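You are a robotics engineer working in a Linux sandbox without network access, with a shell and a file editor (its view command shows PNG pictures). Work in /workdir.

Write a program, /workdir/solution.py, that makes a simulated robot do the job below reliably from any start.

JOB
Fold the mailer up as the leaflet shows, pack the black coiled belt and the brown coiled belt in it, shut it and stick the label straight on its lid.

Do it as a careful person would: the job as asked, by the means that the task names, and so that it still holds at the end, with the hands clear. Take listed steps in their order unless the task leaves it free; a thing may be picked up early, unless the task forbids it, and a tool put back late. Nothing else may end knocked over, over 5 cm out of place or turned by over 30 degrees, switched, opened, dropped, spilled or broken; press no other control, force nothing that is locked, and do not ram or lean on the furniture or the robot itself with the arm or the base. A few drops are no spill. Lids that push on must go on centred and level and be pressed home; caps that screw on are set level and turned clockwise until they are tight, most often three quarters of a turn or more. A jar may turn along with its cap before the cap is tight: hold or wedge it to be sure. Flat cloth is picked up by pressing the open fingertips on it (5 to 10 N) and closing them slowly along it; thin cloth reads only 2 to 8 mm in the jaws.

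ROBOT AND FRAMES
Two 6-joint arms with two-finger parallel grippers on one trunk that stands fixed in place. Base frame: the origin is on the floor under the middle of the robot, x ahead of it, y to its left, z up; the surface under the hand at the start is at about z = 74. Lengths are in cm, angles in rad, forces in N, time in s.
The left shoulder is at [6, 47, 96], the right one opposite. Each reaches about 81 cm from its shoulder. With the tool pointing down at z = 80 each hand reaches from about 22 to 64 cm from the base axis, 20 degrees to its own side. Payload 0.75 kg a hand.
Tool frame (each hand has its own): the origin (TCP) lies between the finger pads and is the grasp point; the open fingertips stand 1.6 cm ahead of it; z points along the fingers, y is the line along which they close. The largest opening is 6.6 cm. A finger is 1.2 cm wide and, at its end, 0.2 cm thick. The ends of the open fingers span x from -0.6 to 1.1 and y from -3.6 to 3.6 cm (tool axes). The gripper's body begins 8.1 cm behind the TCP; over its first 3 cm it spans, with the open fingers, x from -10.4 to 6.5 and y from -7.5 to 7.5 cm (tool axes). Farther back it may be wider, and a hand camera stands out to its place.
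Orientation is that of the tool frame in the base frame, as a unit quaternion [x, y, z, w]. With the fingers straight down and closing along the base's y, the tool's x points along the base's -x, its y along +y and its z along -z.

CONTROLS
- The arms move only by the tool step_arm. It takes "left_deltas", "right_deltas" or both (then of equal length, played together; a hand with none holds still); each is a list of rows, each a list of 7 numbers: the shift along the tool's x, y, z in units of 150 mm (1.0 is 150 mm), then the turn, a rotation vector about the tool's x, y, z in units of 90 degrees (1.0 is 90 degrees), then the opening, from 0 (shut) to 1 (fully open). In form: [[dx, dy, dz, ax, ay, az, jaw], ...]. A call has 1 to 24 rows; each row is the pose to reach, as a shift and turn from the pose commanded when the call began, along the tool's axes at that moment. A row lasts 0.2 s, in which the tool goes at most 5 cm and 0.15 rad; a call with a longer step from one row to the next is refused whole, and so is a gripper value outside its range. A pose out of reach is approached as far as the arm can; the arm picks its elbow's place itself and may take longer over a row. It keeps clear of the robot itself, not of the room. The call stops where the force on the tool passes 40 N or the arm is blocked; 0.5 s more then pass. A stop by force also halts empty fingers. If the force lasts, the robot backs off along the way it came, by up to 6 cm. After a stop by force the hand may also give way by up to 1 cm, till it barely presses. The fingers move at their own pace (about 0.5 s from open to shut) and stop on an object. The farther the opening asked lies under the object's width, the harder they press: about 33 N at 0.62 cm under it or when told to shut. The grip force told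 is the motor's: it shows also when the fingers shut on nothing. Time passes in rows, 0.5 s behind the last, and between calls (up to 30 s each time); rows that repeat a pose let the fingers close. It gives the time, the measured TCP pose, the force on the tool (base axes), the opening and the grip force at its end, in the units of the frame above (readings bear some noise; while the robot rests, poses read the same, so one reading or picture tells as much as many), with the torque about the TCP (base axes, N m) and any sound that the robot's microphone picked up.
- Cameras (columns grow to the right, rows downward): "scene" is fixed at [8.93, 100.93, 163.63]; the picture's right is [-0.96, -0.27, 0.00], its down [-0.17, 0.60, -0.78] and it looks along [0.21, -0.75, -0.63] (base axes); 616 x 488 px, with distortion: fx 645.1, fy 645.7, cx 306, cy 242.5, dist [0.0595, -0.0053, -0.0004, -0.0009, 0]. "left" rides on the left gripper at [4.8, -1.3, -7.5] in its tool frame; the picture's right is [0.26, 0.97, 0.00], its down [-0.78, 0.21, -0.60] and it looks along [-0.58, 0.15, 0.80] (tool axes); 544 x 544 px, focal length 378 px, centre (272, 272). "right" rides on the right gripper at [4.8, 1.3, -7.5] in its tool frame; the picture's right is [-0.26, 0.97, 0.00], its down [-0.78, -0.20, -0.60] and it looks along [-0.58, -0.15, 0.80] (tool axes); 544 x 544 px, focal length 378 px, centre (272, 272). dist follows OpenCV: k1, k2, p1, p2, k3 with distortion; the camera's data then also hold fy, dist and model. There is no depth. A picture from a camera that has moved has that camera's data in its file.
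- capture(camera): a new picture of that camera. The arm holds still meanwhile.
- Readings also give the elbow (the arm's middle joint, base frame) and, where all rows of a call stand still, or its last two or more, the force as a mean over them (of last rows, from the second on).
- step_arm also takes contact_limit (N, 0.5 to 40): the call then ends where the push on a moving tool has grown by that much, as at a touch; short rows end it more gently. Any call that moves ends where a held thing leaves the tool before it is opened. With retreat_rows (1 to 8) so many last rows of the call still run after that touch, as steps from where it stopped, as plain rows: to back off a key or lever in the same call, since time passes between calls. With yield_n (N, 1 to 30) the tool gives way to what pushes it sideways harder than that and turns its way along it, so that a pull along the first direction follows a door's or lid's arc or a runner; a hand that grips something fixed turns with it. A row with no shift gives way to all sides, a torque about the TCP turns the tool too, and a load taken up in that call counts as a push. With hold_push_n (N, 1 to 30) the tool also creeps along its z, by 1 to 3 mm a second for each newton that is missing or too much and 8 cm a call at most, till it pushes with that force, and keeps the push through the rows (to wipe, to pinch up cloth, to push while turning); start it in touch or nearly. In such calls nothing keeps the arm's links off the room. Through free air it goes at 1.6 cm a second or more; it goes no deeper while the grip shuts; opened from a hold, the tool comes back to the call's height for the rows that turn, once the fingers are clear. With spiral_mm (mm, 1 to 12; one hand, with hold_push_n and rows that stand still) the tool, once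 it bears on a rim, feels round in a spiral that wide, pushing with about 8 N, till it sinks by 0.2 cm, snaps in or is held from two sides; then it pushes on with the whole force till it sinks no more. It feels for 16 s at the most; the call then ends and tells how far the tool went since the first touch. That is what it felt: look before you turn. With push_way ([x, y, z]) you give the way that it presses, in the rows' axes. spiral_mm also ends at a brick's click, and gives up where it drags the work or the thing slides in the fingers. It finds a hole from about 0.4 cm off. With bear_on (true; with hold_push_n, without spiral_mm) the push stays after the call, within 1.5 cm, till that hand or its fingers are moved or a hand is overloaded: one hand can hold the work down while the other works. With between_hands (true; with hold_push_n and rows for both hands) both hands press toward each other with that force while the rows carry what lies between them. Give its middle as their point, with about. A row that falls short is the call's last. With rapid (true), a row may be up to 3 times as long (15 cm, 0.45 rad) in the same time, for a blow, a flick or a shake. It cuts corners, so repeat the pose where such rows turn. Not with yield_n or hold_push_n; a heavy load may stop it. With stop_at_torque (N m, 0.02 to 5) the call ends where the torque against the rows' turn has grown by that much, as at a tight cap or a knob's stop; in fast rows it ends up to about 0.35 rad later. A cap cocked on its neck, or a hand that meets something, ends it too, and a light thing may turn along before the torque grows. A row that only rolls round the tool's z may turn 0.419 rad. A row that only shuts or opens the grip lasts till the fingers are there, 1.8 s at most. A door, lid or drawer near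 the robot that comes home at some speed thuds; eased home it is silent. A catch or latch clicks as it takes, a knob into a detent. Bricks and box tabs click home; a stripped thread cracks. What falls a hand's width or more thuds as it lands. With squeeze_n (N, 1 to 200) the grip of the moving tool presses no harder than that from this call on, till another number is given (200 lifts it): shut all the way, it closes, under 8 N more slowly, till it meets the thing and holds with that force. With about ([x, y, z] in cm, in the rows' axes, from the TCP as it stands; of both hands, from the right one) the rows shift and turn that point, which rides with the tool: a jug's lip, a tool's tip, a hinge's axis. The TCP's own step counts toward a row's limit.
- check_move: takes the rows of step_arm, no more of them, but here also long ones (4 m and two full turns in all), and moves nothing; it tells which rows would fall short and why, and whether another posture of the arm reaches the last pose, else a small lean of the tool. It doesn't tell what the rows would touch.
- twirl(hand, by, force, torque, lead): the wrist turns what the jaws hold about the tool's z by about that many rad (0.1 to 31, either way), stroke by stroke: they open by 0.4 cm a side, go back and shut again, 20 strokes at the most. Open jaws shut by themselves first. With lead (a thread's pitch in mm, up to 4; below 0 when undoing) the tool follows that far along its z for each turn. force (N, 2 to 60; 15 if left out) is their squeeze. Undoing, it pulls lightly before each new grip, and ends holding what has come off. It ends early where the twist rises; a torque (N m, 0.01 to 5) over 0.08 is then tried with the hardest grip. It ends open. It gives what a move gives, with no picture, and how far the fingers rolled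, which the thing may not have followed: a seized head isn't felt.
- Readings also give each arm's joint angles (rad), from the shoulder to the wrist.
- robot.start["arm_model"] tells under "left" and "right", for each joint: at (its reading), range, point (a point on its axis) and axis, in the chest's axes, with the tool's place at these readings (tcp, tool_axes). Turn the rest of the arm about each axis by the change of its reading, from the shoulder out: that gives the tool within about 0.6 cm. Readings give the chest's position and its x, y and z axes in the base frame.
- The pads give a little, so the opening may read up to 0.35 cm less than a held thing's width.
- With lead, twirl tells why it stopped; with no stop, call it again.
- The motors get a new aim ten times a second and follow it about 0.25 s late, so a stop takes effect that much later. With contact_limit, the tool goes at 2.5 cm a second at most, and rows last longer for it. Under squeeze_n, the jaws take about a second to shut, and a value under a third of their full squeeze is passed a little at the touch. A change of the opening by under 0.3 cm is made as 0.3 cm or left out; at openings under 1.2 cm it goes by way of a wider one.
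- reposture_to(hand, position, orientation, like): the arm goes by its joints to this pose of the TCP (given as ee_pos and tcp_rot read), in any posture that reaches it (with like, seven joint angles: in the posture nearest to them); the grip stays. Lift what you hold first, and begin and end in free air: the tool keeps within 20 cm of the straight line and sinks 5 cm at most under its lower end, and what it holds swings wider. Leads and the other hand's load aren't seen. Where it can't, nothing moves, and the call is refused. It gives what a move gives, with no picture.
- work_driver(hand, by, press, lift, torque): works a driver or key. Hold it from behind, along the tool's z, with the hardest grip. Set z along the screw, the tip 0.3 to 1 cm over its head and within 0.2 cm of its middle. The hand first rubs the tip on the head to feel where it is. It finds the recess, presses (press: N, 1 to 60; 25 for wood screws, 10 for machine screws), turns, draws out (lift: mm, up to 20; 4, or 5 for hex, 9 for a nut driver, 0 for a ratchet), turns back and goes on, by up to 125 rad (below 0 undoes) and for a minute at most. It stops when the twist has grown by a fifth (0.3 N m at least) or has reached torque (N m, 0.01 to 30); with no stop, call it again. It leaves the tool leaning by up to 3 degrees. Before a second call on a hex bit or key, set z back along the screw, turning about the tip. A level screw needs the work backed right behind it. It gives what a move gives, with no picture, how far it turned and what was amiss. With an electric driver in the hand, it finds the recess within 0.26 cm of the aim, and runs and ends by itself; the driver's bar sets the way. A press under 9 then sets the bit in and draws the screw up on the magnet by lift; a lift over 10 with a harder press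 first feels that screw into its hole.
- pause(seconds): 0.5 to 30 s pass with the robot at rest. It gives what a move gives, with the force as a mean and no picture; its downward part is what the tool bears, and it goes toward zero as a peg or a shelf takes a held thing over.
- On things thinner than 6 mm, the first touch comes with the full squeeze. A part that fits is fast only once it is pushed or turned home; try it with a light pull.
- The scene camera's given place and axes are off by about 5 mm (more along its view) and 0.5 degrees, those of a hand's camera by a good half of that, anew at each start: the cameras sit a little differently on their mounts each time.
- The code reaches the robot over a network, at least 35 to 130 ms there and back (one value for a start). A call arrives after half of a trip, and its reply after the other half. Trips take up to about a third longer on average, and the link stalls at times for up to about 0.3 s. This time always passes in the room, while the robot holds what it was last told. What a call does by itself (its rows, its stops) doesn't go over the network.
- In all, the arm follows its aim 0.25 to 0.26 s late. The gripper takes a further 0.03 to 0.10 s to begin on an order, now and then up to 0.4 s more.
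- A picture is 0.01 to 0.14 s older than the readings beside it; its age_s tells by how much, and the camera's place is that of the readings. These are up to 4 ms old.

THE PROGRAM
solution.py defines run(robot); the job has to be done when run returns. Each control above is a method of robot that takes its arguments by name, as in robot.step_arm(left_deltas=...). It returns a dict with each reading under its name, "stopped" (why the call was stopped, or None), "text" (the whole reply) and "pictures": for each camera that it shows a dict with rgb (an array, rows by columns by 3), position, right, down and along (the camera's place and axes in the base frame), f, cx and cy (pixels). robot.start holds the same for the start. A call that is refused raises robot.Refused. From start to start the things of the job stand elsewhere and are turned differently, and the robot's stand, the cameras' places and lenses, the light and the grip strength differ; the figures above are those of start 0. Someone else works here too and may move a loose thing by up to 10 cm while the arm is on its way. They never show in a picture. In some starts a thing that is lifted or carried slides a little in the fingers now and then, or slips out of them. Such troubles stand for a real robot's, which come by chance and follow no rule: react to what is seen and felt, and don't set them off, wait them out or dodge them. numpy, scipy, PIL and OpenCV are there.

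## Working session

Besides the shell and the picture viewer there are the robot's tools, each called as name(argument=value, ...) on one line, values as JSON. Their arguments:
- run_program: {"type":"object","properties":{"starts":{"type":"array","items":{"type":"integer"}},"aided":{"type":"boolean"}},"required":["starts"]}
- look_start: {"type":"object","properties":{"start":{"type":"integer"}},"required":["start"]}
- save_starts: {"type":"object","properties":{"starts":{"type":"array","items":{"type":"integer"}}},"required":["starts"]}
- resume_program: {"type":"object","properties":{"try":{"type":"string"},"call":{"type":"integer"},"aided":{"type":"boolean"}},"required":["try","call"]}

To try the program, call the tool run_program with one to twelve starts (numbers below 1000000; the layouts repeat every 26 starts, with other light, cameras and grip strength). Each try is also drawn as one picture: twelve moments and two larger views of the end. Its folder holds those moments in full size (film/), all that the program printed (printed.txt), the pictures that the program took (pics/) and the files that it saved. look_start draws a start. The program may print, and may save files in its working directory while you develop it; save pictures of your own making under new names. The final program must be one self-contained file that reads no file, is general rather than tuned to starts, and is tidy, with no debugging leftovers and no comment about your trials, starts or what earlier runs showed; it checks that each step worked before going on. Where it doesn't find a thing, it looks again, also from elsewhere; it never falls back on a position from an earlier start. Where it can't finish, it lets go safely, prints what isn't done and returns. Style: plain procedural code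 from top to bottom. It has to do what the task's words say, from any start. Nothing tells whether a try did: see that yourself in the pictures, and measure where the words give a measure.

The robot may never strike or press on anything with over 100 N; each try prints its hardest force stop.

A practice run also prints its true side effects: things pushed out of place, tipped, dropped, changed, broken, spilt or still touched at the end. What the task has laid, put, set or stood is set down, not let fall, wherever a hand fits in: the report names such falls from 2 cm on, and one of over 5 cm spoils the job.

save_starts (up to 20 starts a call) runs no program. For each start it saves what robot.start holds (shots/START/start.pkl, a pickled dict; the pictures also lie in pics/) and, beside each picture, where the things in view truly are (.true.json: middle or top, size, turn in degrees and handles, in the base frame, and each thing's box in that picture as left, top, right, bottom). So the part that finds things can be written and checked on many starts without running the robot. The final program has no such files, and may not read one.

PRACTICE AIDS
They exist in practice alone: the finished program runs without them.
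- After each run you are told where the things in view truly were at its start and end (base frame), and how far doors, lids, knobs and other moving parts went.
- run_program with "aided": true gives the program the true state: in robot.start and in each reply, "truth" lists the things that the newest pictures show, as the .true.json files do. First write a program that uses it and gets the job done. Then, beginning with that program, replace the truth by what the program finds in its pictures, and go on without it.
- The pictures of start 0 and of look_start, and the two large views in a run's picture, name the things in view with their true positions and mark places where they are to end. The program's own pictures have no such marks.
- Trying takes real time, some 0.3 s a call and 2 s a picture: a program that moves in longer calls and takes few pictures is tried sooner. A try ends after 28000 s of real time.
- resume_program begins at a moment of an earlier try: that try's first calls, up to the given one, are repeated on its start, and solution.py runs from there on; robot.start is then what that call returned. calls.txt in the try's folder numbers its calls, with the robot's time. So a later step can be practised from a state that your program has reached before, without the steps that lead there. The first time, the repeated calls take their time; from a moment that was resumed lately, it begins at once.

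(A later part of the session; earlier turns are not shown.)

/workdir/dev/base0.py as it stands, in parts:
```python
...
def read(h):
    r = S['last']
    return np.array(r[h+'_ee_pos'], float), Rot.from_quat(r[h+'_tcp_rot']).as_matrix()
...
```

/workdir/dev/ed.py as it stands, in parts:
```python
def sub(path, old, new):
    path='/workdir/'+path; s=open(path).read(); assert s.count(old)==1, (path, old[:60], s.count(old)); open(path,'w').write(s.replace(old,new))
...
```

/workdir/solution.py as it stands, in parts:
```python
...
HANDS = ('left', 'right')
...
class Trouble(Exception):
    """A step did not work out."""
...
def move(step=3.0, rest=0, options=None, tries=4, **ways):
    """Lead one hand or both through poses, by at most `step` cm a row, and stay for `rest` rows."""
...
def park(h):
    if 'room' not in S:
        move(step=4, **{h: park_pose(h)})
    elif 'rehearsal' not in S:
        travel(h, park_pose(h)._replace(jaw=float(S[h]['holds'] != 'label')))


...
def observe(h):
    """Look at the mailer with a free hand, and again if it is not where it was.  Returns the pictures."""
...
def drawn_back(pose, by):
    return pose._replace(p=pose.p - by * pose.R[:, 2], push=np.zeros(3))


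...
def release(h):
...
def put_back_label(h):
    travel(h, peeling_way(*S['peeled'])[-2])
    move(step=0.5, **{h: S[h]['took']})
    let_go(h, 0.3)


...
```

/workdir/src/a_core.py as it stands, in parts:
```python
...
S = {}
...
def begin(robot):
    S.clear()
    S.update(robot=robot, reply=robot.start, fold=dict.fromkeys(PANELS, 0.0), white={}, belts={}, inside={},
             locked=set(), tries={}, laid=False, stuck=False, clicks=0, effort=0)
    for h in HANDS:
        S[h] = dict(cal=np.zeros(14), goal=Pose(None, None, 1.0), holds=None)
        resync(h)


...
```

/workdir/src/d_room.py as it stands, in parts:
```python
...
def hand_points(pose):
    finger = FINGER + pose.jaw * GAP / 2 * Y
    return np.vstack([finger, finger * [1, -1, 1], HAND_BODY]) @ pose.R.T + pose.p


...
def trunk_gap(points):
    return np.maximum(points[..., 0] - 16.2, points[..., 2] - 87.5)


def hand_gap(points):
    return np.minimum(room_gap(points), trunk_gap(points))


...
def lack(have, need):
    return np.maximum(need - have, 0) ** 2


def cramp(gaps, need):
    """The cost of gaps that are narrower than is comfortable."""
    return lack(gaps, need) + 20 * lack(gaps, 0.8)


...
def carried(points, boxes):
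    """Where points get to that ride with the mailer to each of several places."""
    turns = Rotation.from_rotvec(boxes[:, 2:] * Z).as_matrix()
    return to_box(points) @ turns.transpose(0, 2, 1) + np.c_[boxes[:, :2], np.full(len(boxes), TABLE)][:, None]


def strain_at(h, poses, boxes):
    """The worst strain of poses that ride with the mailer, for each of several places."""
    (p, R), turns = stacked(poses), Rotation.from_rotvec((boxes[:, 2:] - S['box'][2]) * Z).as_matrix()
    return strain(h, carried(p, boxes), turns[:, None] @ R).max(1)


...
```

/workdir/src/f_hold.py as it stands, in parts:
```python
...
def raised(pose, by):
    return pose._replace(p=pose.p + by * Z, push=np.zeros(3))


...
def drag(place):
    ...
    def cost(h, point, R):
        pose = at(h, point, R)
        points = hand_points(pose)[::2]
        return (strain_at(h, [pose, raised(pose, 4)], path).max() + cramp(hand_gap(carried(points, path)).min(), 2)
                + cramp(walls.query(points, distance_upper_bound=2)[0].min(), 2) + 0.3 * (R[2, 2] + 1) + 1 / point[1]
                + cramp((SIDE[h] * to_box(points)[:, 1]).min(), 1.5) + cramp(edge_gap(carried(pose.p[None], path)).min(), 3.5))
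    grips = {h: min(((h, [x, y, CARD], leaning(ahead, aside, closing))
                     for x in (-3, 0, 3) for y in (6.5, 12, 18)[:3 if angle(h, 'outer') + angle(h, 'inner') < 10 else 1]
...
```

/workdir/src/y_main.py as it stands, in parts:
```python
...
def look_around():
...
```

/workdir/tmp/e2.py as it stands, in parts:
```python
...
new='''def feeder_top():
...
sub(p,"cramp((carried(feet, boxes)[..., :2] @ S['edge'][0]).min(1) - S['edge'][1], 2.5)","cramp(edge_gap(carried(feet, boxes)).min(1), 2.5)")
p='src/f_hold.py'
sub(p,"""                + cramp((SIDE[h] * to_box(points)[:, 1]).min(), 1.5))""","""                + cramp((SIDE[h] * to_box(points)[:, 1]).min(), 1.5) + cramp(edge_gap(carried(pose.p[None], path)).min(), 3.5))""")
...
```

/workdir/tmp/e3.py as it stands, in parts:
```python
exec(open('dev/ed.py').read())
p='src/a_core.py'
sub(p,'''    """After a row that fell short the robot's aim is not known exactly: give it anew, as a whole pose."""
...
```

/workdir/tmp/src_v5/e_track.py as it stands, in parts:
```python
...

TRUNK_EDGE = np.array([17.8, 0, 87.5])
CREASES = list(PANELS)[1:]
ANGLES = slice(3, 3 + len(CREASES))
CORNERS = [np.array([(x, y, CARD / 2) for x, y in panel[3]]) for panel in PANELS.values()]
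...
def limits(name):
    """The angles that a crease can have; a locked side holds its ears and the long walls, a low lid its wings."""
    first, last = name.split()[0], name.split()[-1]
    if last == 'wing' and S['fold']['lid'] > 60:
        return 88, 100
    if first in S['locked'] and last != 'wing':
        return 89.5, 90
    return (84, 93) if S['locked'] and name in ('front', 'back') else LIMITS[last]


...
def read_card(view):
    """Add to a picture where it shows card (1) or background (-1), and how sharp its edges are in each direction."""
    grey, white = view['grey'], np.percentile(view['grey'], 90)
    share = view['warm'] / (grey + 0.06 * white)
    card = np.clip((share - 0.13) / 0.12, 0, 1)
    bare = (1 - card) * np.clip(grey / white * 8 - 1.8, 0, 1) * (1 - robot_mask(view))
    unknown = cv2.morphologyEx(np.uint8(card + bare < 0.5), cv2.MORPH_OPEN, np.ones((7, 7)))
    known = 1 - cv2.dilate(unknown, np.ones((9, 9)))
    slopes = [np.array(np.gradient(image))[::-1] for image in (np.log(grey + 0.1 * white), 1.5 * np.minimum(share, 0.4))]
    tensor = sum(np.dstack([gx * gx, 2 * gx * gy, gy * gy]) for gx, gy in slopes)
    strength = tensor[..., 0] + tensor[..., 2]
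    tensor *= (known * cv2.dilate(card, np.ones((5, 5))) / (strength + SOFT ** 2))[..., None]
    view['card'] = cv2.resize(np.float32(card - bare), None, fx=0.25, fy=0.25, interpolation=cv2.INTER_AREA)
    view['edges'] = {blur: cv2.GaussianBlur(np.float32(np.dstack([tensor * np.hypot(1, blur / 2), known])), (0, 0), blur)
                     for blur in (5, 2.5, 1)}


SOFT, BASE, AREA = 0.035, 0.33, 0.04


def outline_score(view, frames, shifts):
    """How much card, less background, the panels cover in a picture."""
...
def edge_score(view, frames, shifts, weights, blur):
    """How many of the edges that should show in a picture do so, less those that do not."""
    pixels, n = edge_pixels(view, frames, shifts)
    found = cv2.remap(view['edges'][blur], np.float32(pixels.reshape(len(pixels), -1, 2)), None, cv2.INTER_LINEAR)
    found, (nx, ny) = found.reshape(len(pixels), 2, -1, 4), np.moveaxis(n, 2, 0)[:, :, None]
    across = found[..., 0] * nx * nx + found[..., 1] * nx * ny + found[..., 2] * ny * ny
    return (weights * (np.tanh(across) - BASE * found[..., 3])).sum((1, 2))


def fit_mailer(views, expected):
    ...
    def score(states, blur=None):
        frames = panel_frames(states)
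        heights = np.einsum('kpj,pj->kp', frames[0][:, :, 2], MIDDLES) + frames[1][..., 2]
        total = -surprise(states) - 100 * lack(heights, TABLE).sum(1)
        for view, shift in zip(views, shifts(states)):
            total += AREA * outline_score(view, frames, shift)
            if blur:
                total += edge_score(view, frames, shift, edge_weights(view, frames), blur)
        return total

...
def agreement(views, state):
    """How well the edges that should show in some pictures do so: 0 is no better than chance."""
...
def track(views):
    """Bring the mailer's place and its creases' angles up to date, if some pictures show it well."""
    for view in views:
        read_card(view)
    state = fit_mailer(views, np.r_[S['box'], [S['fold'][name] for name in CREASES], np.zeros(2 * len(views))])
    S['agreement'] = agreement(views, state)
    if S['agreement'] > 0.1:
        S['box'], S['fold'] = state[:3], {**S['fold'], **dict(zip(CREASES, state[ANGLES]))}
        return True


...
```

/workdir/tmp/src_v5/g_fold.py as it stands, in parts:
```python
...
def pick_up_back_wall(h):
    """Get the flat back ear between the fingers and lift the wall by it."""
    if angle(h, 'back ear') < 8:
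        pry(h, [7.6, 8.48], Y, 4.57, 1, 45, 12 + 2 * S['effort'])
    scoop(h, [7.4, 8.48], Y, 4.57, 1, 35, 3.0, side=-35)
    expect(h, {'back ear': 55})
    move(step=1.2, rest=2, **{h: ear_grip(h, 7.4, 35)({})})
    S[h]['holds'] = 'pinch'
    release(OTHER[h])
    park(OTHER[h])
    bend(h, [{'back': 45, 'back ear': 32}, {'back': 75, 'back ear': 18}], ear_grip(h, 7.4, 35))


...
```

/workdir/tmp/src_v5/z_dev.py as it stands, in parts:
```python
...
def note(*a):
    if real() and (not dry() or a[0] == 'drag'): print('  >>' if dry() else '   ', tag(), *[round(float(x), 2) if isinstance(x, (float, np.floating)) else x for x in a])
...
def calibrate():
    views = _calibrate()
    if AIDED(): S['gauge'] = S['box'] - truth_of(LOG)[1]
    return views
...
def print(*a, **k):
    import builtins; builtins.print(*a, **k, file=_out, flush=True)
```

```bash
cd /workdir; cat src/i_shut.py src/y_main.py src/z_dev.py
```

```text
# ---------------------------------------------------------------- the lid

LID_TOP = 6.25


def crease_lid(h):
    """Push the lid most of the way down, so that it stays half shut."""
    def pushing(fold, force=3):
        push = np.interp(fold['lid'], [0, 30], [0, force]) * axes(h, 'lid', fold)[:, 2]
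        return at(h, spot(h, 'lid', [19.2, 1, -0.5], fold), pitched(X, np.interp(fold['lid'], [0, 60], [12, 0]), 1, 18),
                  push=push)
    start = {'lid': angle(h, 'lid') - 9}
    travel(h, raised(pushing(start, 0), 5))
    move(**{h: pushing(start, 0)})
    expect(h, start)
    bend(h, [{'lid': 35}, {'lid': 72 + 3 * S['effort']}], pushing, step=1)
    wait(4)
    bend(h, [{'lid': 24}], lambda fold: pushing(fold, 0))
    lift_off(h, 4)
    expect(h, {'lid': 36})


def tuck_in(h):
    """Set the fingers astride the lid's end, bend the tuck flap between them and steer it in behind the front wall."""
    def on_lid(fold, lean, jaw, push):
        return at(h, spot(h, 'lid', [18.0, 1, -0.05], fold), pitched(X, lean, 1, 18), jaw, 1, push)

    def astride(fold):
        way = spot(h, 'lid', [18.0, 1, -0.05], fold) - spot(h, 'tuck', [23.8, 1, -0.05], fold)
        return on_lid(fold, -np.degrees(np.arctan2(way[2], way[0])), np.linalg.norm(way) / GAP,
                      np.interp(fold['tuck'], [75, 115], [0, 3]) * X)

    def pressing(fold):
        return on_lid(fold, np.interp(fold['lid'], [70, 80], [-30, 0]), np.interp(fold['lid'], [70, 80], [0.6, 0.8]), -5 * Z)
    travel(h, drawn_back(astride(bent(h, {})), 4))
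    move(step=0.8, **{h: astride(bent(h, {}))})
    bend(h, [{'lid': 49, 'tuck': angle(h, 'tuck') + 8}], astride, step=0.5)
    bend(h, [{'lid': 51, 'tuck': 116 + 3 * S['effort']}], astride, step=0.5)
    bend(h, [{'lid': 70, 'tuck': 112}], astride, step=0.5)
    bend(h, [{'lid': 88, 'tuck': 90}], pressing, step=0.8)
    lift_off(h, 4)
    expect(h, {'left wing': 90, 'right wing': 90})


def press_lid(h):
    hold(h, [-3.3, 2, LID_TOP], leaning(10, 30, 0), 15 + 4 * S['effort'])
    expect(h, {'lid': 90})
    lift_off(h)


def hold_for_lid(h):
    hold(h, [0, 8.1, LID_TOP], leaning(-10, 41, 90), 20)


def shut_mailer(h):
    do(h, hold_for_lid, crease_lid, lambda: angle(h, 'lid') > 27)
    do(h, hold_for_lid, tuck_in, lambda: angle(h, 'lid') > 68 and angle(h, 'lid') + angle(h, 'tuck') > 172)
    release(OTHER[h])
    press_lid(h)
    observe(h)


# ---------------------------------------------------------------- the label

LABEL_PLACE = np.array([0.0, -2.0, LID_TOP + 0.05])


def fit_label(views, middle, axes, ranges):
    """The shift and twist, within ranges, at which pictures show the label; None if they do not."""
    rim, outward = along_outline(LABEL, 0.5, 1)
    offset, shows = fit_outline(views, rim * [1, 1, 0], outward, middle, axes, ranges)
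    note('label', offset * [1, 1, 1, 57.3], shows)
    return offset if shows > 0.5 else None


def feeder_top():
    """The middle and the axes of the label on its feeder."""
    return np.array([*S['label'][:2], TABLE + FEEDER_HEIGHT]), rot(2, S['label'][2])


def sight_label(h):
    """Find the label on its feeder afresh from nearby, else anywhere."""
    middle, axes = feeder_top()
    offset = fit_label([watch(h, middle, np.array([-0.1, 0, 1]), 24)], middle, axes, (2.4, 2.4, 0, 0.2))
    if offset is None:
        found = find_label(overview(S['effort']))
        S['label'] = S['label'] if found is None else found
        raise Trouble('the label is not where it was')
    S['label'] = S['label'] + [*(axes @ offset[:3])[:2], offset[3]]


def peeling_way(pitch, side, shift=(0, 0, 0)):
    """Poses that run the lower finger under the label's free end, lift it, pinch it and peel the label up."""
    middle, axes = feeder_top()
    u = axes[:, 0]
    R, end = pitched(-u, pitch, 1, side), middle + axes @ shift - 4 * u
    touch, wide = end + 1.4 * (sin(pitch) * u - cos(pitch) * Z), (1.4 * cos(pitch) + 1.8) / sin(pitch) / GAP
    under, held = touch - 0.4 * u - 0.8 * Z, end + (2.35 - 1.1 * sin(pitch)) * u + 0.8 * cos(pitch) * Z
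    free = held + 7 * ((1 - sin(pitch)) * u + cos(pitch) * Z)
    way = [(under - 3 * R[:, 2], wide), (under, wide), (touch, wide), (touch + 0.9 * Z + 0.1 * u, wide), (held, 0.3),
           (held, 0.0), (free, 0.0), (free + 4 * Z, 0.0)]
    return [Pose(point - R @ tip_in_tool(jaw, 1), R, jaw) for point, jaw in way]


def peeling_lean():
    """How far the hand best leans back and to one side as it takes the label."""
    def cost(lean):
        way = peeling_way(*lean)
        dense = [between(a, b, t) for a, b in zip(way, way[1:]) for t in (0, 0.25, 0.5, 0.75, 1)]
        return (2 * strain('right', *stacked(dense)).max() + ((lean[0] - 52) / 25) ** 2 + ((lean[1] + 5) / 40) ** 2
                + 3 * lack(trunk_gap(np.vstack([hand_points(pose) for pose in way[:2]])).min(), 0.6))
    return min(((pitch, side) for pitch in range(28, 57, 4) for side in range(-35, 36, 5)), key=cost)


def peel_label(h):
    """Take the label so that it stands straight out of the fingers; the hand takes its last aim from close by."""
    sight_label(h)
    map_room()
    S['peeled'] = peeling_lean()
    note('lean', S['peeled'])
    travel(h, peeling_way(*S['peeled'])[0])
    offset = fit_label([look(h)], *feeder_top(), (1.2, 1.2, 1.2, 0))
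    *taking, free, clear = peeling_way(*S['peeled'], np.zeros(3) if offset is None else offset[:3])
    move(step=0.5, rest=2, **{h: taking})
    S[h].update(holds='label', took=taking[-1])
    move(step=0.5, **{h: free})
    move(step=1, **{h: clear})


def put_back_label(h):
    travel(h, peeling_way(*S['peeled'])[-2])
    move(step=0.5, **{h: S[h]['took']})
    let_go(h, 0.3)


def sight_held_label(h):
    """Look at the mailer and at the label that the other hand holds over it; returns the label's offset."""
    middle = LABEL_PLACE + [0.45, 0, 4.35]
    views = [watch(h, to_base(middle), box_axes() @ way, 24) for way in ([0.3, 0.75, 0.6], [0.35, 0.35, 0.87])]
    track(views)
    offset = fit_label(views, to_base(middle), box_axes() @ rot(1, np.radians(35)), (2, 2, 1.2, 0.5))
    if offset is None:
        S[OTHER[h]]['holds'] = None
        raise Trouble('the label is not in the fingers')
    return offset


def lay_label(h):
    """Set the label's far end on the lid and lower the rest; the other hand holds it while the fingers slip out."""
    R, far = pitched(-X, 60, -1, -(S.get('peeled') or peeling_lean())[1]), mirror(h) @ LABEL_PLACE + 4.1 * X
    along = across = twist = 0

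    def laying(a, up=0, jaw=0, back=0):
        slope = rot(1, np.radians(a))
        untwist = slope @ rot(2, -twist) @ slope.T
        point = far - 4 * slope[:, 0] - untwist @ slope @ [2.8 + along, across, 0]
        return at(h, point + up * Z - back * X, untwist @ R, jaw, -1)
    travel(h, laying(30, 2.5))
    if 'rehearsal' not in S:
        along, across, _, twist = sight_held_label(OTHER[h]) * [1, SIDE[h], 1, SIDE[h]]
    move(step=0.4, **{h: [laying(30, 2.5), laying(30, -0.1), laying(20), laying(12), laying(6)]})
    hold(OTHER[h], LABEL_PLACE + 2.5 * X, leaning(10, 38, 0), 10)
    move(rest=1, **{h: laying(6, 0, 0.25)})
    S[h]['holds'], S['laid'] = None, True
    move(step=0.4, **{h: [laying(6, 0, 0.25, 1.5), laying(6, 0.8, 0.25, 3.5), laying(6, 3, 0.25, 4.5)]})
    release(OTHER[h])
    park(h)


def press_label(h):
    for x in (3, 0, -3):
        point = mirror(h) @ LABEL_PLACE + x * X
        level = touch_down(h, point, leaning(0, 0), 0.55)
        move(rest=3, **{h: at(h, [*point[:2], level], leaning(0, 0), 0.55, push=-10 * Z)})
        lift_off(h)


def stick_label():
    if not S['laid']:
        if S['right']['holds'] != 'label':
            observe('right')
            peel_label('right')
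        lay_label('right')
    press_label('left')
    offset = fit_label(observe('left'), to_base(LABEL_PLACE - 0.15 * Z), box_axes(), (2, 2, 0, 0.3))
    if offset is None or abs(offset[3]) > 0.15:
        raise Trouble('the label does not lie straight on the lid')
    S['stuck'] = True


# ---------------------------------------------------------------- the job

TO_PACK = ('black', 'brown')


def clear_hands():
    """Let go of the mailer and of a belt, and draw both hands back."""
    for h in HANDS:
        for _ in range(3):
            try:
                release(h)
                move(step=1.5, options=dict(squeeze_n=200), **{h: drawn_back(S[h]['goal'], 5)})
                park(h)
                break
            except (Trouble, S['robot'].Refused) as trouble:
                print(f'Backing off: {trouble}')


def recover():
    """After a mishap, draw back and look at the mailer afresh from both sides; without it there is no going on."""
    clear_hands()
    seen = 'room' not in S
    for h in HANDS[::-1]:
        if 'room' in S and not S[h]['holds']:
            try:
                observe(h)
                seen = True
                park(h)
            except (Trouble, S['robot'].Refused) as trouble:
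                print(f'Looking again: {trouble}')
                clear_hands()
    if not seen:
        raise Trouble('the mailer is nowhere to be seen')


def ensure(what, done, step, *args):
    """Try a step, harder each time, until it is seen to be done."""
    for S['effort'] in (0, 1, 2, 3, 3, 3):
        if done():
            return
        try:
            step(*args)
        except (Trouble, S['robot'].Refused) as trouble:
            print(f'Trying to {what}: {trouble}')
            recover()
    if not done():
        raise Trouble('could not ' + what)


def look_around():
    move(step=4, left=park_pose('left'), right=park_pose('right'))
    start = [view_of(name, pic) for name, pic in S['robot'].start['pictures'].items()]
    S['box'] = find_blank(overview(S['effort']) if S['effort'] else start)
    if S['box'] is None:
        raise Trouble('the flat mailer is not seen')
    if not survey(calibrate() + overview(S['effort'])):
        raise Trouble('the label or a belt is not seen')
    map_room()


def get_ready():
    ensure('find the things', lambda: 'room' in S, look_around)
    busy = busy_area()
    for colour in sorted(TO_PACK, key=lambda colour: -busy.query(S['belts'][colour])[0]):
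        place = parking_place(colour, busy)
        ensure(f'put the {colour} belt aside', lambda: np.linalg.norm(S['belts'][colour] - place) < 1
               or busy.query(S['belts'][colour])[0] > 4.2, move_belt, colour, place)
    observe('left')


def lock_side(h):
    ensure(f'lock the {h} wall', lambda: h in S['locked'] and side_stands(h), build_side, h)


def fold_first_corner():
    ensure('raise the back wall', lambda: S['fold']['back'] > 35, raise_back_wall)
    ensure('stand the front wall up', lambda: S['fold']['front'] > 78, stand_front_wall, 'left')
    ensure('stand the back wall up', lambda: S['fold']['back'] > 75, stand_back_wall, 'left')
    lock_side('left')


def fold_the_rest():
    lock_side('right')
    for h in HANDS[::-1]:
        ensure(f'fold the {h} wing', lambda: angle(h, 'tuck') > 52 and angle(h, 'wing') > 86, fold_lid_flaps, h)


def fold_mailer():
    fold_first_corner()
    fold_the_rest()


def make_room_to_finish():
    take_over('right')
    make_room((release, 'right'), (lower_into_mailer, 'left', 3.1), (lower_into_mailer, 'left', -3.1),
              (shut_mailer, 'left'), (lay_label, 'right'), (press_label, 'left'))
    release('right')
    park('right')
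    observe('left')
    S['placed'] = True


def pack_belts():
    ensure('make room for packing', lambda: 'placed' in S, make_room_to_finish)
    for colour in TO_PACK:
        ensure(f'pack the {colour} belt', lambda: colour in S['inside'], pack_belt, colour)


def shut_lid():
    ensure('shut the lid', lambda: S['fold']['lid'] > 86 and S['fold']['tuck'] > 75, shut_mailer, 'left')


def label_lid():
    ensure('stick the label on', lambda: S['stuck'], stick_label)


def run(robot):
    begin(robot)
    steps = [('finding the things', get_ready), ('folding the mailer', fold_mailer), ('packing the belts', pack_belts),
             ('shutting the lid', shut_lid), ('sticking the label on', label_lid)]
    try:
        while steps:
            steps[0][1]()
            steps.pop(0)
    except (Trouble, robot.Refused) as trouble:
        print(f'Giving up: {trouble}.  Not done: {", ".join(what for what, _ in steps)}.')
        if S['right']['holds'] == 'label':
            put_back_label('right')
    clear_hands()




# ================================================================ development hooks
import pickle, sys, copy
np.set_printoptions(precision=2, suppress=True, linewidth=160)
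LOG, MOVES, WARNED = [], [], {}
NAMES = {'front': 'front wall', 'back': 'back wall', 'lid': 'lid', 'tuck': 'tuck flap'}
for _h in HANDS:
    NAMES.update({_h + ' ' + a: _h + ' ' + b for a, b in (('front ear', 'front ear'), ('back ear', 'back ear'), ('wing', 'lid wing'), ('outer', 'outer wall'), ('top', 'wall top'), ('inner', 'inner wall'))})
def dry(): return 'DRY' in globals()
_PLAIN = {'do', 'fold_first_corner', 'fold_the_rest', 'lock_side', 'note', 'peek', 'watch', 'track', 'make_room', 'place_cost', 'best_place', 'rehearse', 'move', 'send', 'go_on', 'look', 'tag', 'warn', 'run', '<module>', 'ensure', '<lambda>', '<listcomp>', '<dictcomp>', 'capture', 'step_arm', 'pause', 'check_path', 'bend', 'check_fold', 'observe', '_note', 'main'}
def tag(n=2):
    f = sys._getframe(1); names = []
    while f:
        if f.f_globals is globals() and f.f_code.co_name not in _PLAIN and not f.f_code.co_name.startswith('_'): names.append(f.f_code.co_name)
        f = f.f_back
    return '/'.join(names[:n][::-1])
def warn(kind, who, level=0, *rest):
    key = (kind, who[:1], tag(3).replace('fold_mailer/', ''))
    if key not in WARNED or level < WARNED[key][0]: WARNED[key] = (level, *rest)
class Spy:
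    def __init__(s, robot): s.r = robot; s.start = robot.start; s.Refused = robot.Refused; s.n = 0; s.last = None
    def _note(s, reply):
        s.n += 1; s.last = reply
        if reply.get('truth'): S['truth'] = reply['truth']
        for k in reply if 'time_s' in reply and not dry() else ():
            if k not in s.start and not any(w in k for w in ('mean force', 'joints allow', 'truth', 'stops so far')):
                print('  **', tag(), 't=%.0f' % reply['time_s'], k[:32], ':', str(reply[k])[:70])
        return reply
    def capture(s, **k): return s._note(s.r.capture(**k))
    def step_arm(s, **k): return s._note(s.r.step_arm(**k))
    def pause(s, **k): return s._note(s.r.pause(**k))
    def reposture_to(s, **k):
        print('  ** anchor', tag())
        try: return s._note(s.r.reposture_to(**k))
        except s.Refused as e: print('  ** refused', e); raise
_begin, _look, _send = begin, look, send
def begin(robot): _begin(Spy(robot))
def look(name):
    view = _look(name); reply = S['robot'].last
    if not dry():
        LOG.append(dict(name=name, jpg=cv2.imencode('.jpg', reply['pictures'][name]['rgb'], [cv2.IMWRITE_JPEG_QUALITY, 96, cv2.IMWRITE_JPEG_SAMPLING_FACTOR, cv2.IMWRITE_JPEG_SAMPLING_FACTOR_444])[1], pic={k: v for k, v in reply['pictures'][name].items() if k != 'rgb'},
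                    view={k: v for k, v in view.items() if k not in ('rgb', 'grey', 'warm', 'other hand')}, fold=dict(S['fold']), white=S['white'][name], call=S['robot'].n,
                    truth=reply.get('truth'), box=np.array(S.get('box', [0, 0, 0])), tag=tag(3), t=S['reply']['time_s'], hands={h: (*true_pose(h), gap(h) / GAP) for h in HANDS}))
    return view
def send(paths, options):
    if dry() and 'check_path' in globals():
        for h, path in paths.items(): check_path(h, path)
    out = _send(paths, options); reply = S['reply']
    MOVES.append({h: dict(sent=S[h]['sent'], read=read_pose(h), F=reply[h+'_contact_force'], gap=gap(h), goal=tuple(S[h]['goal']), true=true_pose(h), stopped=out[0], tag=tag(3), t=reply['time_s'], moved=h in paths, box=np.array(S.get('box', [0, 0, 0])), call=S['robot'].n) for h in HANDS})
    return out
def T():
    return {t['name']: t for t in S.get('truth') or S['robot'].start.get('truth') or []}
def now(name):
    return T().get('mailer ' + NAMES[name], {}).get('now', np.nan)
def true_box():
    m = T()['mailer']; return np.array([*m['centre'][:2], np.radians(m['yaw'] + 90)])
def short(n): return ''.join(w[0] for w in n.split()) if ' ' in n else n
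def force(h):
    return mirror(h) @ box_axes().T @ np.array(S['reply'][h + '_contact_force'])
def save_state(name):
    d = {k: ({a: ('Pose', tuple(b)) if isinstance(b, Pose) else b for a, b in v.items()} if k in HANDS else v) for k, v in S.items() if k not in ('robot', 'reply', 'room')}
    d['calls'] = S['robot'].n
    pickle.dump(d, open(name + '.pkl', 'wb'))
def load_state(path):
    S.update(pickle.load(open(path, 'rb')))
    S['robot'].n = S.pop('calls')
    for h in HANDS:
        S[h] = {a: Pose(*b[1]) if isinstance(b, tuple) and isinstance(b[0], str) else b for a, b in S[h].items()}
        S[h]['goal'] = Pose(*S[h]['goal']); S[h].setdefault('adrift', False)
    for k, v in dict(inside={}, tries={}, laid=False, stuck=False).items(): S.setdefault(k, v)
    if 'leaflet' in S: map_room()
def resume(robot, path):
    spy = Spy(robot); spy.start = {**spy.start, **robot.pause(seconds=0.5)}; _begin(spy); load_state(path)
def dump():
    if not dry(): pickle.dump(LOG, open('log.pkl', 'wb')); pickle.dump(MOVES, open('moves.pkl', 'wb'))
def real(): return 'rehearsal' not in S
def note(*a):
    if real() and (not dry() or a[0] == 'drag'): print('  >>' if dry() else '   ', tag(), *[round(float(x), 2) if isinstance(x, (float, np.floating)) else x for x in a])
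def truth_of(entries):
    seen = {}
    for e in entries:
        for t in e['truth'] or []:
            if t['name'] != 'coiled belt': seen[t['name']] = t
    fold = {n: seen['mailer ' + k]['now'] for n, k in NAMES.items() if 'mailer ' + k in seen}
    m = seen.get('mailer')
    return fold, m and np.array([*m['centre'][:2], np.radians(m['yaw'] + 90)]), m and m['tilt'], seen
def fold_text(f): return ' '.join('%s=%.0f' % (short(n), a) for n, a in f.items() if abs(a) > 0.9)
def peek(what, h):
    if real() and not dry() and AIDED():
        look(h); f, b, tilt, _ = truth_of(LOG[-1:]); g = S[h]['goal']
        print('    peek', what, fold_text({n: a for n, a in f.items() if n.split()[-1] in PEEK and n.split()[0] != OTHER[h]}), 'F', force(h), 'gap', gap(h), 'off', mirror(h) @ (to_box(true_pose(h)[0]) - to_box(g.p)))
PEEK = ['lid', 'tuck', 'front', 'back', 'outer', 'top', 'inner', 'ear']
def AIDED(): return bool(S.get('truth') or S['robot'].start.get('truth'))
_track, _measure_belt, _calibrate, _best_place = track, measure_belt, calibrate, best_place
def calibrate():
    views = _calibrate()
    if AIDED(): S['gauge'] = S['box'] - truth_of(LOG)[1]
    return views
def track(views):
    if dry(): return True
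    before, old = dict(S['fold']), S['box']
    for e in LOG[-len(views):]: e['group'] = S['robot'].n; e['locked'] = set(S['locked'])
    ok = _track(views)
    text = '' if S['agreement'] > 0.25 else ' AGREE %.2f' % S['agreement']
    if AIDED():
        f, b, tilt, _ = truth_of(LOG[-len(views):])
        if b is not None:
            b = b + S['gauge']; b[2] = old[2] + wrap(b[2] - old[2]); d = (S['box'] - b) * [1, 1, 57.3]
            if max(abs(d) / [0.4, 0.4, 1.5]) > 1: text += ' BOXERR %s' % np.round(d, 1)
        text += ''.join(' ERR:%s=%.0f/%.0f' % (short(n), S['fold'][n], a) for n, a in f.items() if abs(S['fold'][n] - a) > 9)
        if tilt: text += ' tilt %s' % tilt
    d = (S['box'] - old) * [1, 1, 57.3]
    print('%s t=%.0f #%d %s|' % (tag(), S['reply']['time_s'], S['robot'].n, 'moved %s ' % np.round(d, 1) if max(abs(d) / [0.5, 0.5, 1.8]) > 1 else ''), ' '.join('%s=%.0f' % (short(n), a) for n, a in S['fold'].items() if abs(a - before[n]) > 4), text)
    if 'peeled' in S and AIDED() and 'label' in truth_of(LOG[-2:])[3]:
        t = truth_of(LOG[-2:])[3]['label']; print('    label', to_box(np.array(t['centre']) + [*S['gauge'][:2], 0]), round(t['yaw'] + 90 - np.degrees(S['box'][2])), t['tilt'], t['foot_top_z'])
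    save_state('s%d' % S['robot'].n)
    return ok
def measure_belt(view, place):
    if dry(): return place
    LOG[-1]['belt'] = place
    return _measure_belt(view, place)
def best_place(steps, later=()):
    c, new = _best_place(steps, later)
    if real() and later and (new is not S['box'] or c > 0.5): print('  >>', steps[-1][0].__name__, *[s[1:] for s in steps[-1:]], np.round(new * [1, 1, 57.3], 1) if new is not S['box'] else 'stay', round(c, 2))
    return c, new
_out = open('out.txt', 'w') if __name__ != '__main__' else None
def print(*a, **k):
    import builtins; builtins.print(*a, **k, file=_out, flush=True)
```

```bash
cd /workdir; cp -r src tmp/src_v6; cat > tmp/e1.py <<'EOF'
exec(open('dev/ed.py').read())
# tidy: tracker constants
sub('src/e_track.py', "SOFT, BASE, AREA = 0.035, 0.33, 0.04\n\n\n", "")
sub('src/e_track.py', "TRUNK_EDGE = np.array([17.8, 0, 87.5])\n", "TRUNK_EDGE = np.array([17.8, 0, 87.5])\nFAINT_EDGE, CHANCE_EDGE, AREA_WEIGHT = 0.035, 0.33, 0.04\n")
sub('src/e_track.py', "strength + SOFT ** 2", "strength + FAINT_EDGE ** 2")
sub('src/e_track.py', "- BASE * found", "- CHANCE_EDGE * found")
sub('src/e_track.py', "total += AREA * outline", "total += AREA_WEIGHT * outline")
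sub('src/e_track.py', "    S['agreement'] = agreement(views, state)\n    if S['agreement'] > 0.1:\n", "    if agreement(views, state) > 0.1:\n")
sub('src/z_dev.py', "def calibrate():", "_agreement = agreement\ndef agreement(views, state):\n    S['agreement'] = _agreement(views, state); return S['agreement']\ndef calibrate():")
# the blank is flat till it is first bent
sub('src/e_track.py', "    first, last = name.split()[0], name.split()[-1]\n", "    first, last = name.split()[0], name.split()[-1]\n    if S['flat']:\n        return 0, 1\n")
sub('src/a_core.py', "locked=set(), tries={}, laid=False, stuck=False, clicks=0, effort=0)", "locked=set(), tries={}, flat=True, laid=False, stuck=False, clicks=0, effort=0)")
sub('src/g_fold.py', '''lift the wall by it."""\n''', '''lift the wall by it."""\n    S['flat'] = False\n''')
sub('src/z_dev.py', "laid=False, stuck=False).items()", "laid=False, stuck=False).items()")
sub('src/z_dev.py', "    S.update(pickle.load(open(path, 'rb')))\n", "    S['flat'] = False; S.update(pickle.load(open(path, 'rb')))\n")
# drag: keep off the trunk
sub('src/f_hold.py', """        points = hand_points(pose)[::2]
        return (strain_at(h, [pose, raised(pose, 4)], path).max() + cramp(hand_gap(carried(points, path)).min(), 2)
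""", """        points = hand_points(pose)[::2]
        swept = carried(points, path)
        return (strain_at(h, [pose, raised(pose, 4)], path).max() + cramp(hand_gap(swept).min(), 2)
                + 0.1 * lack(trunk_gap(swept).min(), 5)
""")
sub('src/y_main.py', "for S['effort'] in (0, 1, 2, 3, 3, 3):", "for S['effort'] in (0, 1, 2, 3, 3, 3, 3, 3):")
EOF
python3 tmp/e1.py; cat dev/alldry.sh; cat dev/dry*.py | head -120; ls dev
```

```text
#!/bin/bash
cd /workdir; export OMP_NUM_THREADS=1 OPENBLAS_NUM_THREADS=1; mkdir -p tmp/dry
L=${@:-$(seq 0 25)}
printf '%s\n' $L | xargs -P 2 -I{} sh -c 'python3 dev/dry.py {} -v > tmp/dry/{}.txt 2>&1'
python3 dev/drysum.py $L
"""dry run of the whole job on an ideal robot: python3 dev/dry.py LAYOUT... [-v]"""
exec(open('/workdir/dev/lib.py').read())
DRY=True; LAY=pickle.load(open('/workdir/tmp/layouts.pkl','rb')); VERBOSE='-v' in sys.argv
class Fake:
    class Refused(Exception): pass
    def __init__(s,k):
        s.r=pickle.load(open('/workdir/shots/%d/start.pkl'%k,'rb')); s.pose={h:park_pose(h)[:2] for h in HANDS}; s.start=s.reply(); s.calls=0
    def reply(s):
        for h in HANDS: s.r[h+'_ee_pos']=list(s.pose[h][0]); s.r[h+'_tcp_rot']=list(Rotation.from_matrix(s.pose[h][1]).as_quat())
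        s.r['stopped']=None; return dict(s.r)
    def step_arm(s,**k):
        s.calls+=1
        for h in HANDS:
            rows=k.get(h+'_deltas')
            if rows:
                p,R=s.pose[h]; a=np.array(rows); b=np.vstack([np.zeros(7),a]); Q=Rotation.from_rotvec(b[:,3:6]*np.pi/2)
                if np.linalg.norm(np.diff(b[:,:3],axis=0),axis=1).max()*15>5 or (Q[:-1].inv()*Q[1:]).magnitude().max()>0.15: warn('REFUSED',h)
                s.pose[h]=(p+R@a[-1,:3]*15,R@Q[-1].as_matrix()); s.r[h+'_finger_gap']=5.1 if abs(a[-1,6]-0.65)<1e-6 else a[-1,6]*6.59; n=len(a)
        s.r['time_s']+=0.2*n+0.6; return {**s.reply(), **({'heard':'click'} if 'press_side' in tag(5) else {})}
    def pause(s,seconds): s.r['time_s']+=seconds; return s.reply()
def command_for(h,pose): return pose.p,pose.R
def look(name): S['pics']=S.get('pics',0)+1; return None
def find_belts(views): return dict(S['belts'])
def check_path(h,path):
    t=tag(9); pts=np.array([hand_points(p) for p in path[::-1][::2]]); P=np.array([p.p for p in path]); R=np.array([p.R for p in path])
    sl=slack(h,P,R)
    if sl.min()<0.02: i=sl.argmin(); warn('SLACK',h,round(sl.min(),2),P[i],inverse(h,P[i],R[i]))
    g=hand_gap(pts)
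    if g.min()<0.7 and not ('label' in t and 'travel' not in t): warn('ROOM',h,round(g.min(),1),pts[np.unravel_index(g.argmin(),g.shape)])
    g=cKDTree(hand_points(S[OTHER[h]]['goal'])).query(pts,distance_upper_bound=3)[0]
    if g.min()<0.9: warn('HANDS',h,round(g.min(),1))
    if 'travel' in t:
        g=cKDTree(mailer_points()).query(pts,distance_upper_bound=3)[0]
        if g.min()<0.6: i=np.unravel_index(g.argmin(),g.shape); warn('BOX',h,round(g.min(),1),'row',len(path)-2*i[0],'of',len(path),to_box(pts[i]))
    g=room_gap(mailer_points())
    if g.min()<min(0.3,S['g0']-0.3) and 'carry' in t: warn('CARD','',round(g.min(),1),mailer_points()[g.argmin()])
_print=print
def print(*a,**k):
    if VERBOSE or not str(a[0]).startswith('  >>'): _print(*a,**k)
def look_around(): S.update(copy.deepcopy(LAY[K])); map_room(); S['g0']=room_gap(mailer_points()).min()
_move_belt=move_belt
def move_belt(colour,place):
    a=S['belts'][colour]; _move_belt(colour,place); print('  >> belt',a,S['belts'][colour])
def find_buckle(view,place): return None
def fit_label(views,middle,axes,ranges): return np.zeros(4)
_lower=lower_into_mailer
def belts_inside(view): return dict(S['dry inside'])
_pack_belt=pack_belt
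def pack_belt(colour): S['packing']=colour; _pack_belt(colour)
def lower_into_mailer(h,y):
    _lower(h,y)
    if real(): S.setdefault('dry inside',{})[S['packing']]=y
for K in [int(a) for a in sys.argv[1:] if a.isdigit()]:
    WARNED.clear(); r=Fake(K); t0=time.time(); _print('== layout',K)
    try: run(r)
    except Trouble as e: _print('TROUBLE',e)
    worst={}
    for (kind,who,t),v in WARNED.items():
        key=(kind,who,t if VERBOSE else '')
        if key not in worst or v[0]<worst[key][1][0]: worst[key]=(t,v,worst.get(key,(0,0,0))[2]+1)
        else: worst[key]=(*worst[key][:2],worst[key][2]+1)
    for (kind,who,_),(t,v,n) in worst.items(): _print('  !!',kind,who,t,*[np.round(x,1) if isinstance(x,np.ndarray) else x for x in v])
    if VERBOSE: _print('calls',r.calls,'pics',S.get('pics'),'time',round(r.r['time_s']),'cpu',round(time.time()-t0))
import sys
for k in sys.argv[1:]:
    W={}; other=[]
    for l in open(f'/workdir/tmp/dry/{k}.txt'):
        w=l.split()
        if l.startswith('  !!'):
            kind=w[1]; who=w[2] if w[2] in 'lr' else ''; r=w[3:] if who else w[2:]
            lv=float(r[1]); 
            if (kind,who) not in W or lv<W[kind,who][1]: W[kind,who]=(r[0],lv,W.get((kind,who),(0,0,0))[2]+1)
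            else: W[kind,who]=(*W[kind,who][:2],W[kind,who][2]+1)
        elif not l.startswith(('  >>','==','calls')): other.append(l.strip()[:80])
    print(k,'; '.join('%s%s %s %.2f x%d'%(a[:2],b,t[-32:],lv,n) for (a,b),(t,lv,n) in W.items() if not (a=='HANDS' and 'roll_side' in t and lv>0.3)),*other[-2:])
aid.py
alldry.sh
base0.py
crop.py
dry.py
drysum.py
e1.py
e10.py
e11.py
e12.py
e13.py
e14.py
e15.py
e16.py
e17.py
e18.py
e19.py
e2.py
e3.py
e4.py
e5.py
e6.py
e7.py
e8.py
e9.py
ed.py
f1.py
fing.py
fing2.py
fit0.py
fit1.py
fit2.py
fit3.py
foot.py
full.py
g1.py
g2.py
geo.py
kfit.py
kfit2.py
kfit3.py
kfit4.py
kin.py
lib.py
maps.py
mkdata.py
mkdry.py
mv.py
over.py
pics.py
rect.py
rs.sh
s1.py
s2.py
search.py
sheet.py
tips.py
top.py
tr.py
trall.py
trstat.py
x1.py
x2.py
x3.py
x4.py
x5.py
```

View /workdir/start0/pics/000_scene.png

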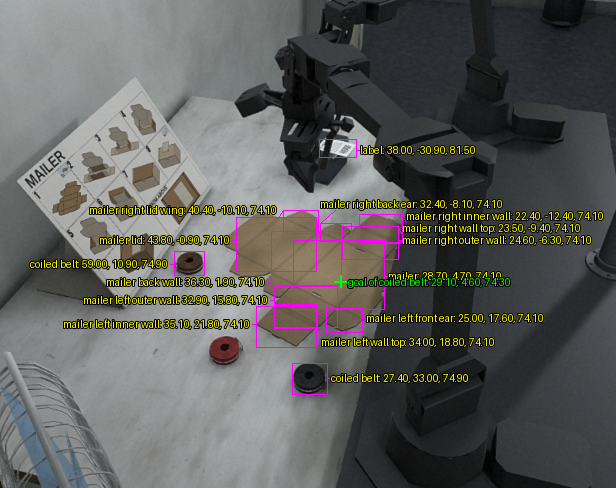

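```bash
cd /workdir; (dev/alldry.sh > tmp/alldry.txt 2>&1 &) ; ls tmp | head -80; ls runs | head -5; ls runs/087_start227 | grep -v '^s[0-9]'; ls runs/087_start227/film
```

```text
alldry.txt
belts.pkl
bi.py
bi2.py
cl.py
cl2.py
d1.txt
d2.txt
dr.py
dry
e1.py
e2.py
e3.py
groups
hd.py
job.py
k.py
l1.py
l2.py
layouts.pkl
m1.py
m2.py
o1.py
o2.py
old
oor.py
ov.py
p1.py
pl.py
pl2.py
r1.pkl
r2.log
r2.pkl
r3.pkl
s.png
sheet0.png
sheet1.png
sheet2.png
src_v1
src_v2
src_v3
src_v4
src_v5
src_v6
t1.py
t10.py
t2.py
t3.py
t4.py
t5.py
t6.py
t7.py
t8.py
t9.py
v.py
v2.py
walls.py
003_start0
004_start0
005_start19
006_start20
007_start20
calls.txt
film
film.png
log.pkl
moves.pkl
out.txt
pics
printed.txt
solution.py
00_0s.png
01_39s.png
02_114s.png
03_168s.png
04_245s.png
05_348s.png
06_442s.png
07_606s.png
08_847s.png
09_1059s.png
10_1247s.png
11_1449s.png
```

```bash
cd /workdir; python3 -c "
from PIL import Image
import glob
a=Image.open('runs/087_start227/film/11_1449s.png'); print(a.size)
b=Image.open('shots/0/pics/000_scene.png') if glob.glob('shots/0/pics/000_scene.png') else None
print(glob.glob('shots/0/pics/*'))
c=b.crop((10,70,220,310)).resize((630,720),Image.LANCZOS)
s=Image.new('RGB',(630+a.size[0],720)); s.paste(c,(0,0)); s.paste(a,(630,0)); s.save('tmp/s.png')"
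```

```text
(640, 400)
['shots/0/pics/000_scene.png', 'shots/0/pics/000_left.json', 'shots/0/pics/000_left.png', 'shots/0/pics/000_scene.json', 'shots/0/pics/000_scene.true.json', 'shots/0/pics/000_right.true.json', 'shots/0/pics/000_right.png', 'shots/0/pics/000_left.true.json', 'shots/0/pics/000_right.json']
```

View /workdir/tmp/s.png

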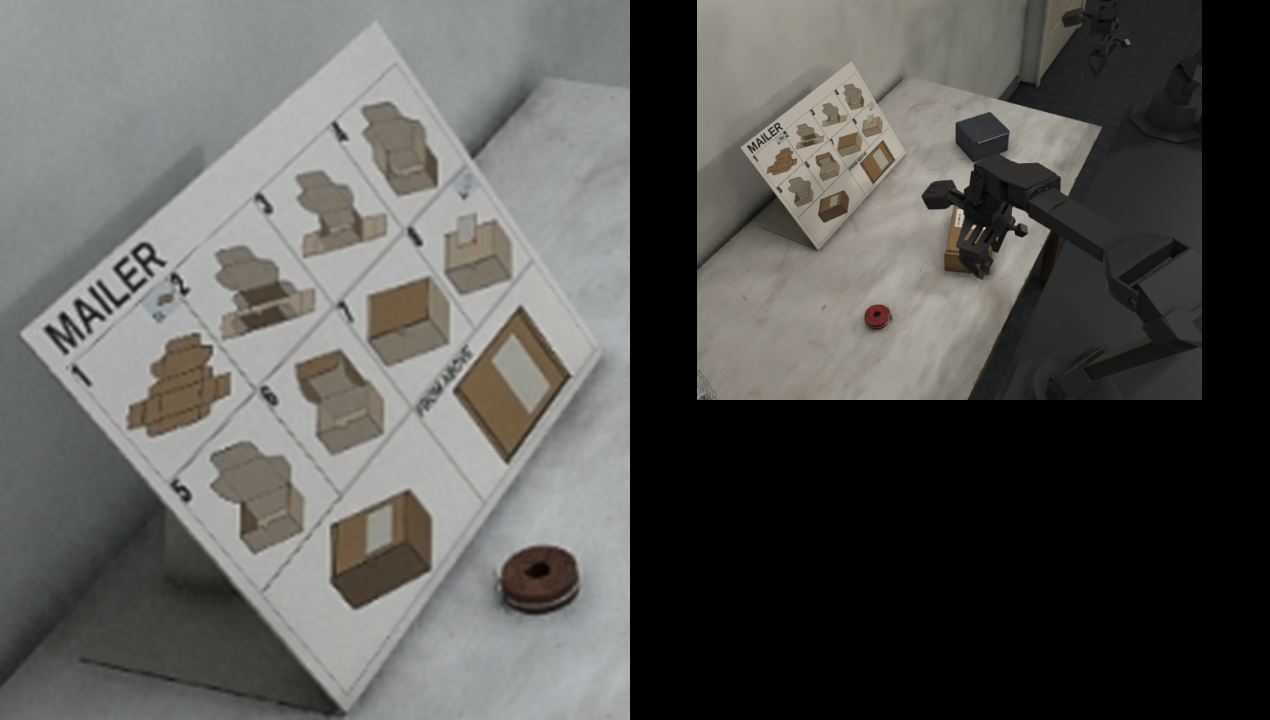

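```bash
cd /workdir; cat > tmp/e2.py <<'EOF'
exec(open('dev/ed.py').read())
s=open('src/y_main.py').read()
a=s.index('def clear_hands():'); b=s.index('def look_around():')
s=s[:a]+'''def works(what, step, *args):
    """Whether a step goes through without a mishap."""
    try:
        step(*args)
    except (Trouble, S['robot'].Refused) as trouble:
        print(f'Trying to {what}: {trouble}')
        return False
    return True


def back_off(h):
    release(h)
    move(step=1.5, options=dict(squeeze_n=200), **{h: drawn_back(S[h]['goal'], 5)})
    park(h)


def clear_hands():
    """Let go of the mailer and of a belt, and draw both hands back."""
    for h in HANDS:
        for _ in range(3):
            if works(f'draw the {h} hand back', back_off, h):
                break


def recover():
    """After a mishap, draw back and look at the mailer afresh from both sides; without it there is no going on."""
    clear_hands()
    if 'room' not in S:
        return
    seen = False
    for h in HANDS[::-1]:
        if not S[h]['holds']:
            found = works('see the mailer', observe, h)
            if not found or not works(f'park the {h} hand', park, h):
                clear_hands()
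            seen = seen or found
    if not seen:
        raise Trouble('the mailer is nowhere to be seen')


def ensure(what, done, step, *args):
    """Try a step, harder each time, until it is seen to be done."""
    for S['effort'] in (0, 1, 2, 3, 3, 3, 3, 3):
        if done():
            return
        if not works(what, step, *args):
            recover()
    if not done():
        raise Trouble('could not ' + what)


'''+s[b:]
s=s.replace('''move_belt, colour, place)
    observe('left')
''','''move_belt, colour, place)
    if not works('see the mailer', observe, 'left'):
        recover()
''')
s=s.replace('''    except (Trouble, robot.Refused) as trouble:
        print(f'Giving up''','''    except Exception as trouble:
        print(f'Giving up''').replace("            put_back_label('right')\n","            works('put the label back', put_back_label, 'right')\n")
open('src/y_main.py','w').write(s.rstrip('\n')+'\n')
sub('src/z_dev.py', "_PLAIN = {'do', ", "_PLAIN = {'do', 'works', ")
sub('src/z_dev.py', "    import builtins; builtins.print(*a, **k, file=_out, flush=True)", "    import builtins, traceback; builtins.print(*a, **k, file=_out, flush=True)\n    if str(a[0]).startswith('Giving'): builtins.print(traceback.format_exc()[-1200:], file=_out, flush=True)")
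EOF
python3 tmp/e2.py; cat > final.sh <<'EOF'
#!/bin/bash
cd /workdir; cat src/[a-y]_*.py | grep -vE '^\s*note\(' > solution.py; python3 -m pyflakes solution.py 2>/dev/null; python3 -c "import ast;ast.parse(open('/workdir/solution.py').read())"; grep -n "note(" solution.py; wc -l solution.py
EOF
chmod +x final.sh; ./final.sh; awk 'length>125' solution.py | wc -l; awk 'length>120' solution.py | wc -l; sleep 500; cat tmp/alldry.txt
```

```text
2375 solution.py
3
15
```

```bash
cd /workdir; awk 'length>120 {print FILENAME": "$0}' src/[a-y]_*.py | grep -v "note("; sleep 300; cat tmp/alldry.txt
```

```text
src/a_core.py:             return go_on(cut, {h: path[first + played - 1:] for h, path in paths.items()}, idle, step, options, tries - 1)
src/a_core.py:         move(tries=tries, **{h: goal._replace(push=goal.push * (0.8 if h in overloaded else 1)) for h, goal in idle.items()})
src/b_vision.py:     """Move an outline within ranges (x, y, z and twist in its own axes) to where pictures are paler inside than outside.
src/c_setup.py:     ring = np.array([[place[0] + 1.8 * cos(a), place[1] + 1.8 * sin(a), TABLE + BELT_HEIGHT] for a in range(0, 360, 15)])
src/d_room.py:     return lambda boxes: (cramp(hand_gap(carried(hands, boxes)).min(1), 2) + cramp(room_gap(carried(card, boxes)).min(1), 1.7)
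src/e_track.py:     slopes = [np.array(np.gradient(image))[::-1] for image in (np.log(grey + 0.1 * white), 1.5 * np.minimum(share, 0.4))]
src/e_track.py:     view['edges'] = {blur: cv2.GaussianBlur(np.float32(np.dstack([tensor * np.hypot(1, blur / 2), known])), (0, 0), blur)
src/e_track.py:     shows = np.where(EDGE_PANEL == EDGE_ACROSS, 1, np.minimum(2 * bent_by, 1) * ~(above[:, EDGE_PANEL] & above[:, EDGE_ACROSS]))
src/e_track.py:     return pixels + shifts[:, None, None], along[..., ::-1] * [1, -1] / (np.linalg.norm(along, axis=2, keepdims=True) + 1e-6)
src/e_track.py:         return 0.1 * np.log1p(off[:, :3].sum(1)) + 0.8 * np.log1p(off[:, ANGLES] / 2).sum(1) + off[:, ANGLES.stop:].sum(1)
src/f_hold.py:                 + cramp((SIDE[h] * to_box(points)[:, 1]).min(), 1.5) + cramp(edge_gap(carried(pose.p[None], path)).min(), 3.5))
src/g_fold.py:         h = min(HANDS, key=lambda h: best_place([(hold_back_wall, OTHER[h]), (pick_up_back_wall, h)])[0] - 0.5 * SIDE[h])
src/h_pack.py:              + lack(48, abs(places[:, 1])) + 0.02 * np.linalg.norm(places[:, :2] - here, axis=1) + lack(places[:, 0], 28))
src/h_pack.py:     need = rehearse([(fold_first_corner,), (fold_the_rest,), (make_room_to_finish,), (shut_mailer, 'left')], sliding=True)
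src/i_shut.py:         return on_lid(fold, np.interp(fold['lid'], [70, 80], [-30, 0]), np.interp(fold['lid'], [70, 80], [0.6, 0.8]), -5 * Z)
0 
1 
2 ROr lift_side_wall/scoop/touch_down 0.60 x1
3 
4 ROl lift_side_wall/scoop/touch_down 0.60 x1
5 
6 
7 
8 
9 ROr stick_label/peel_label/travel 0.40 x1
10 
11 ROl lift_side_wall/scoop/touch_down 0.50 x1
12 
13 
14 
15 
16 
17 ROr stick_label/peel_label/travel 0.40 x1
18 
19 
20 
21 
22 ROl lift_side_wall/scoop/touch_down 0.20 x2; ROr stick_label/peel_label/travel 0.50 x1
23 
24 
25 
```

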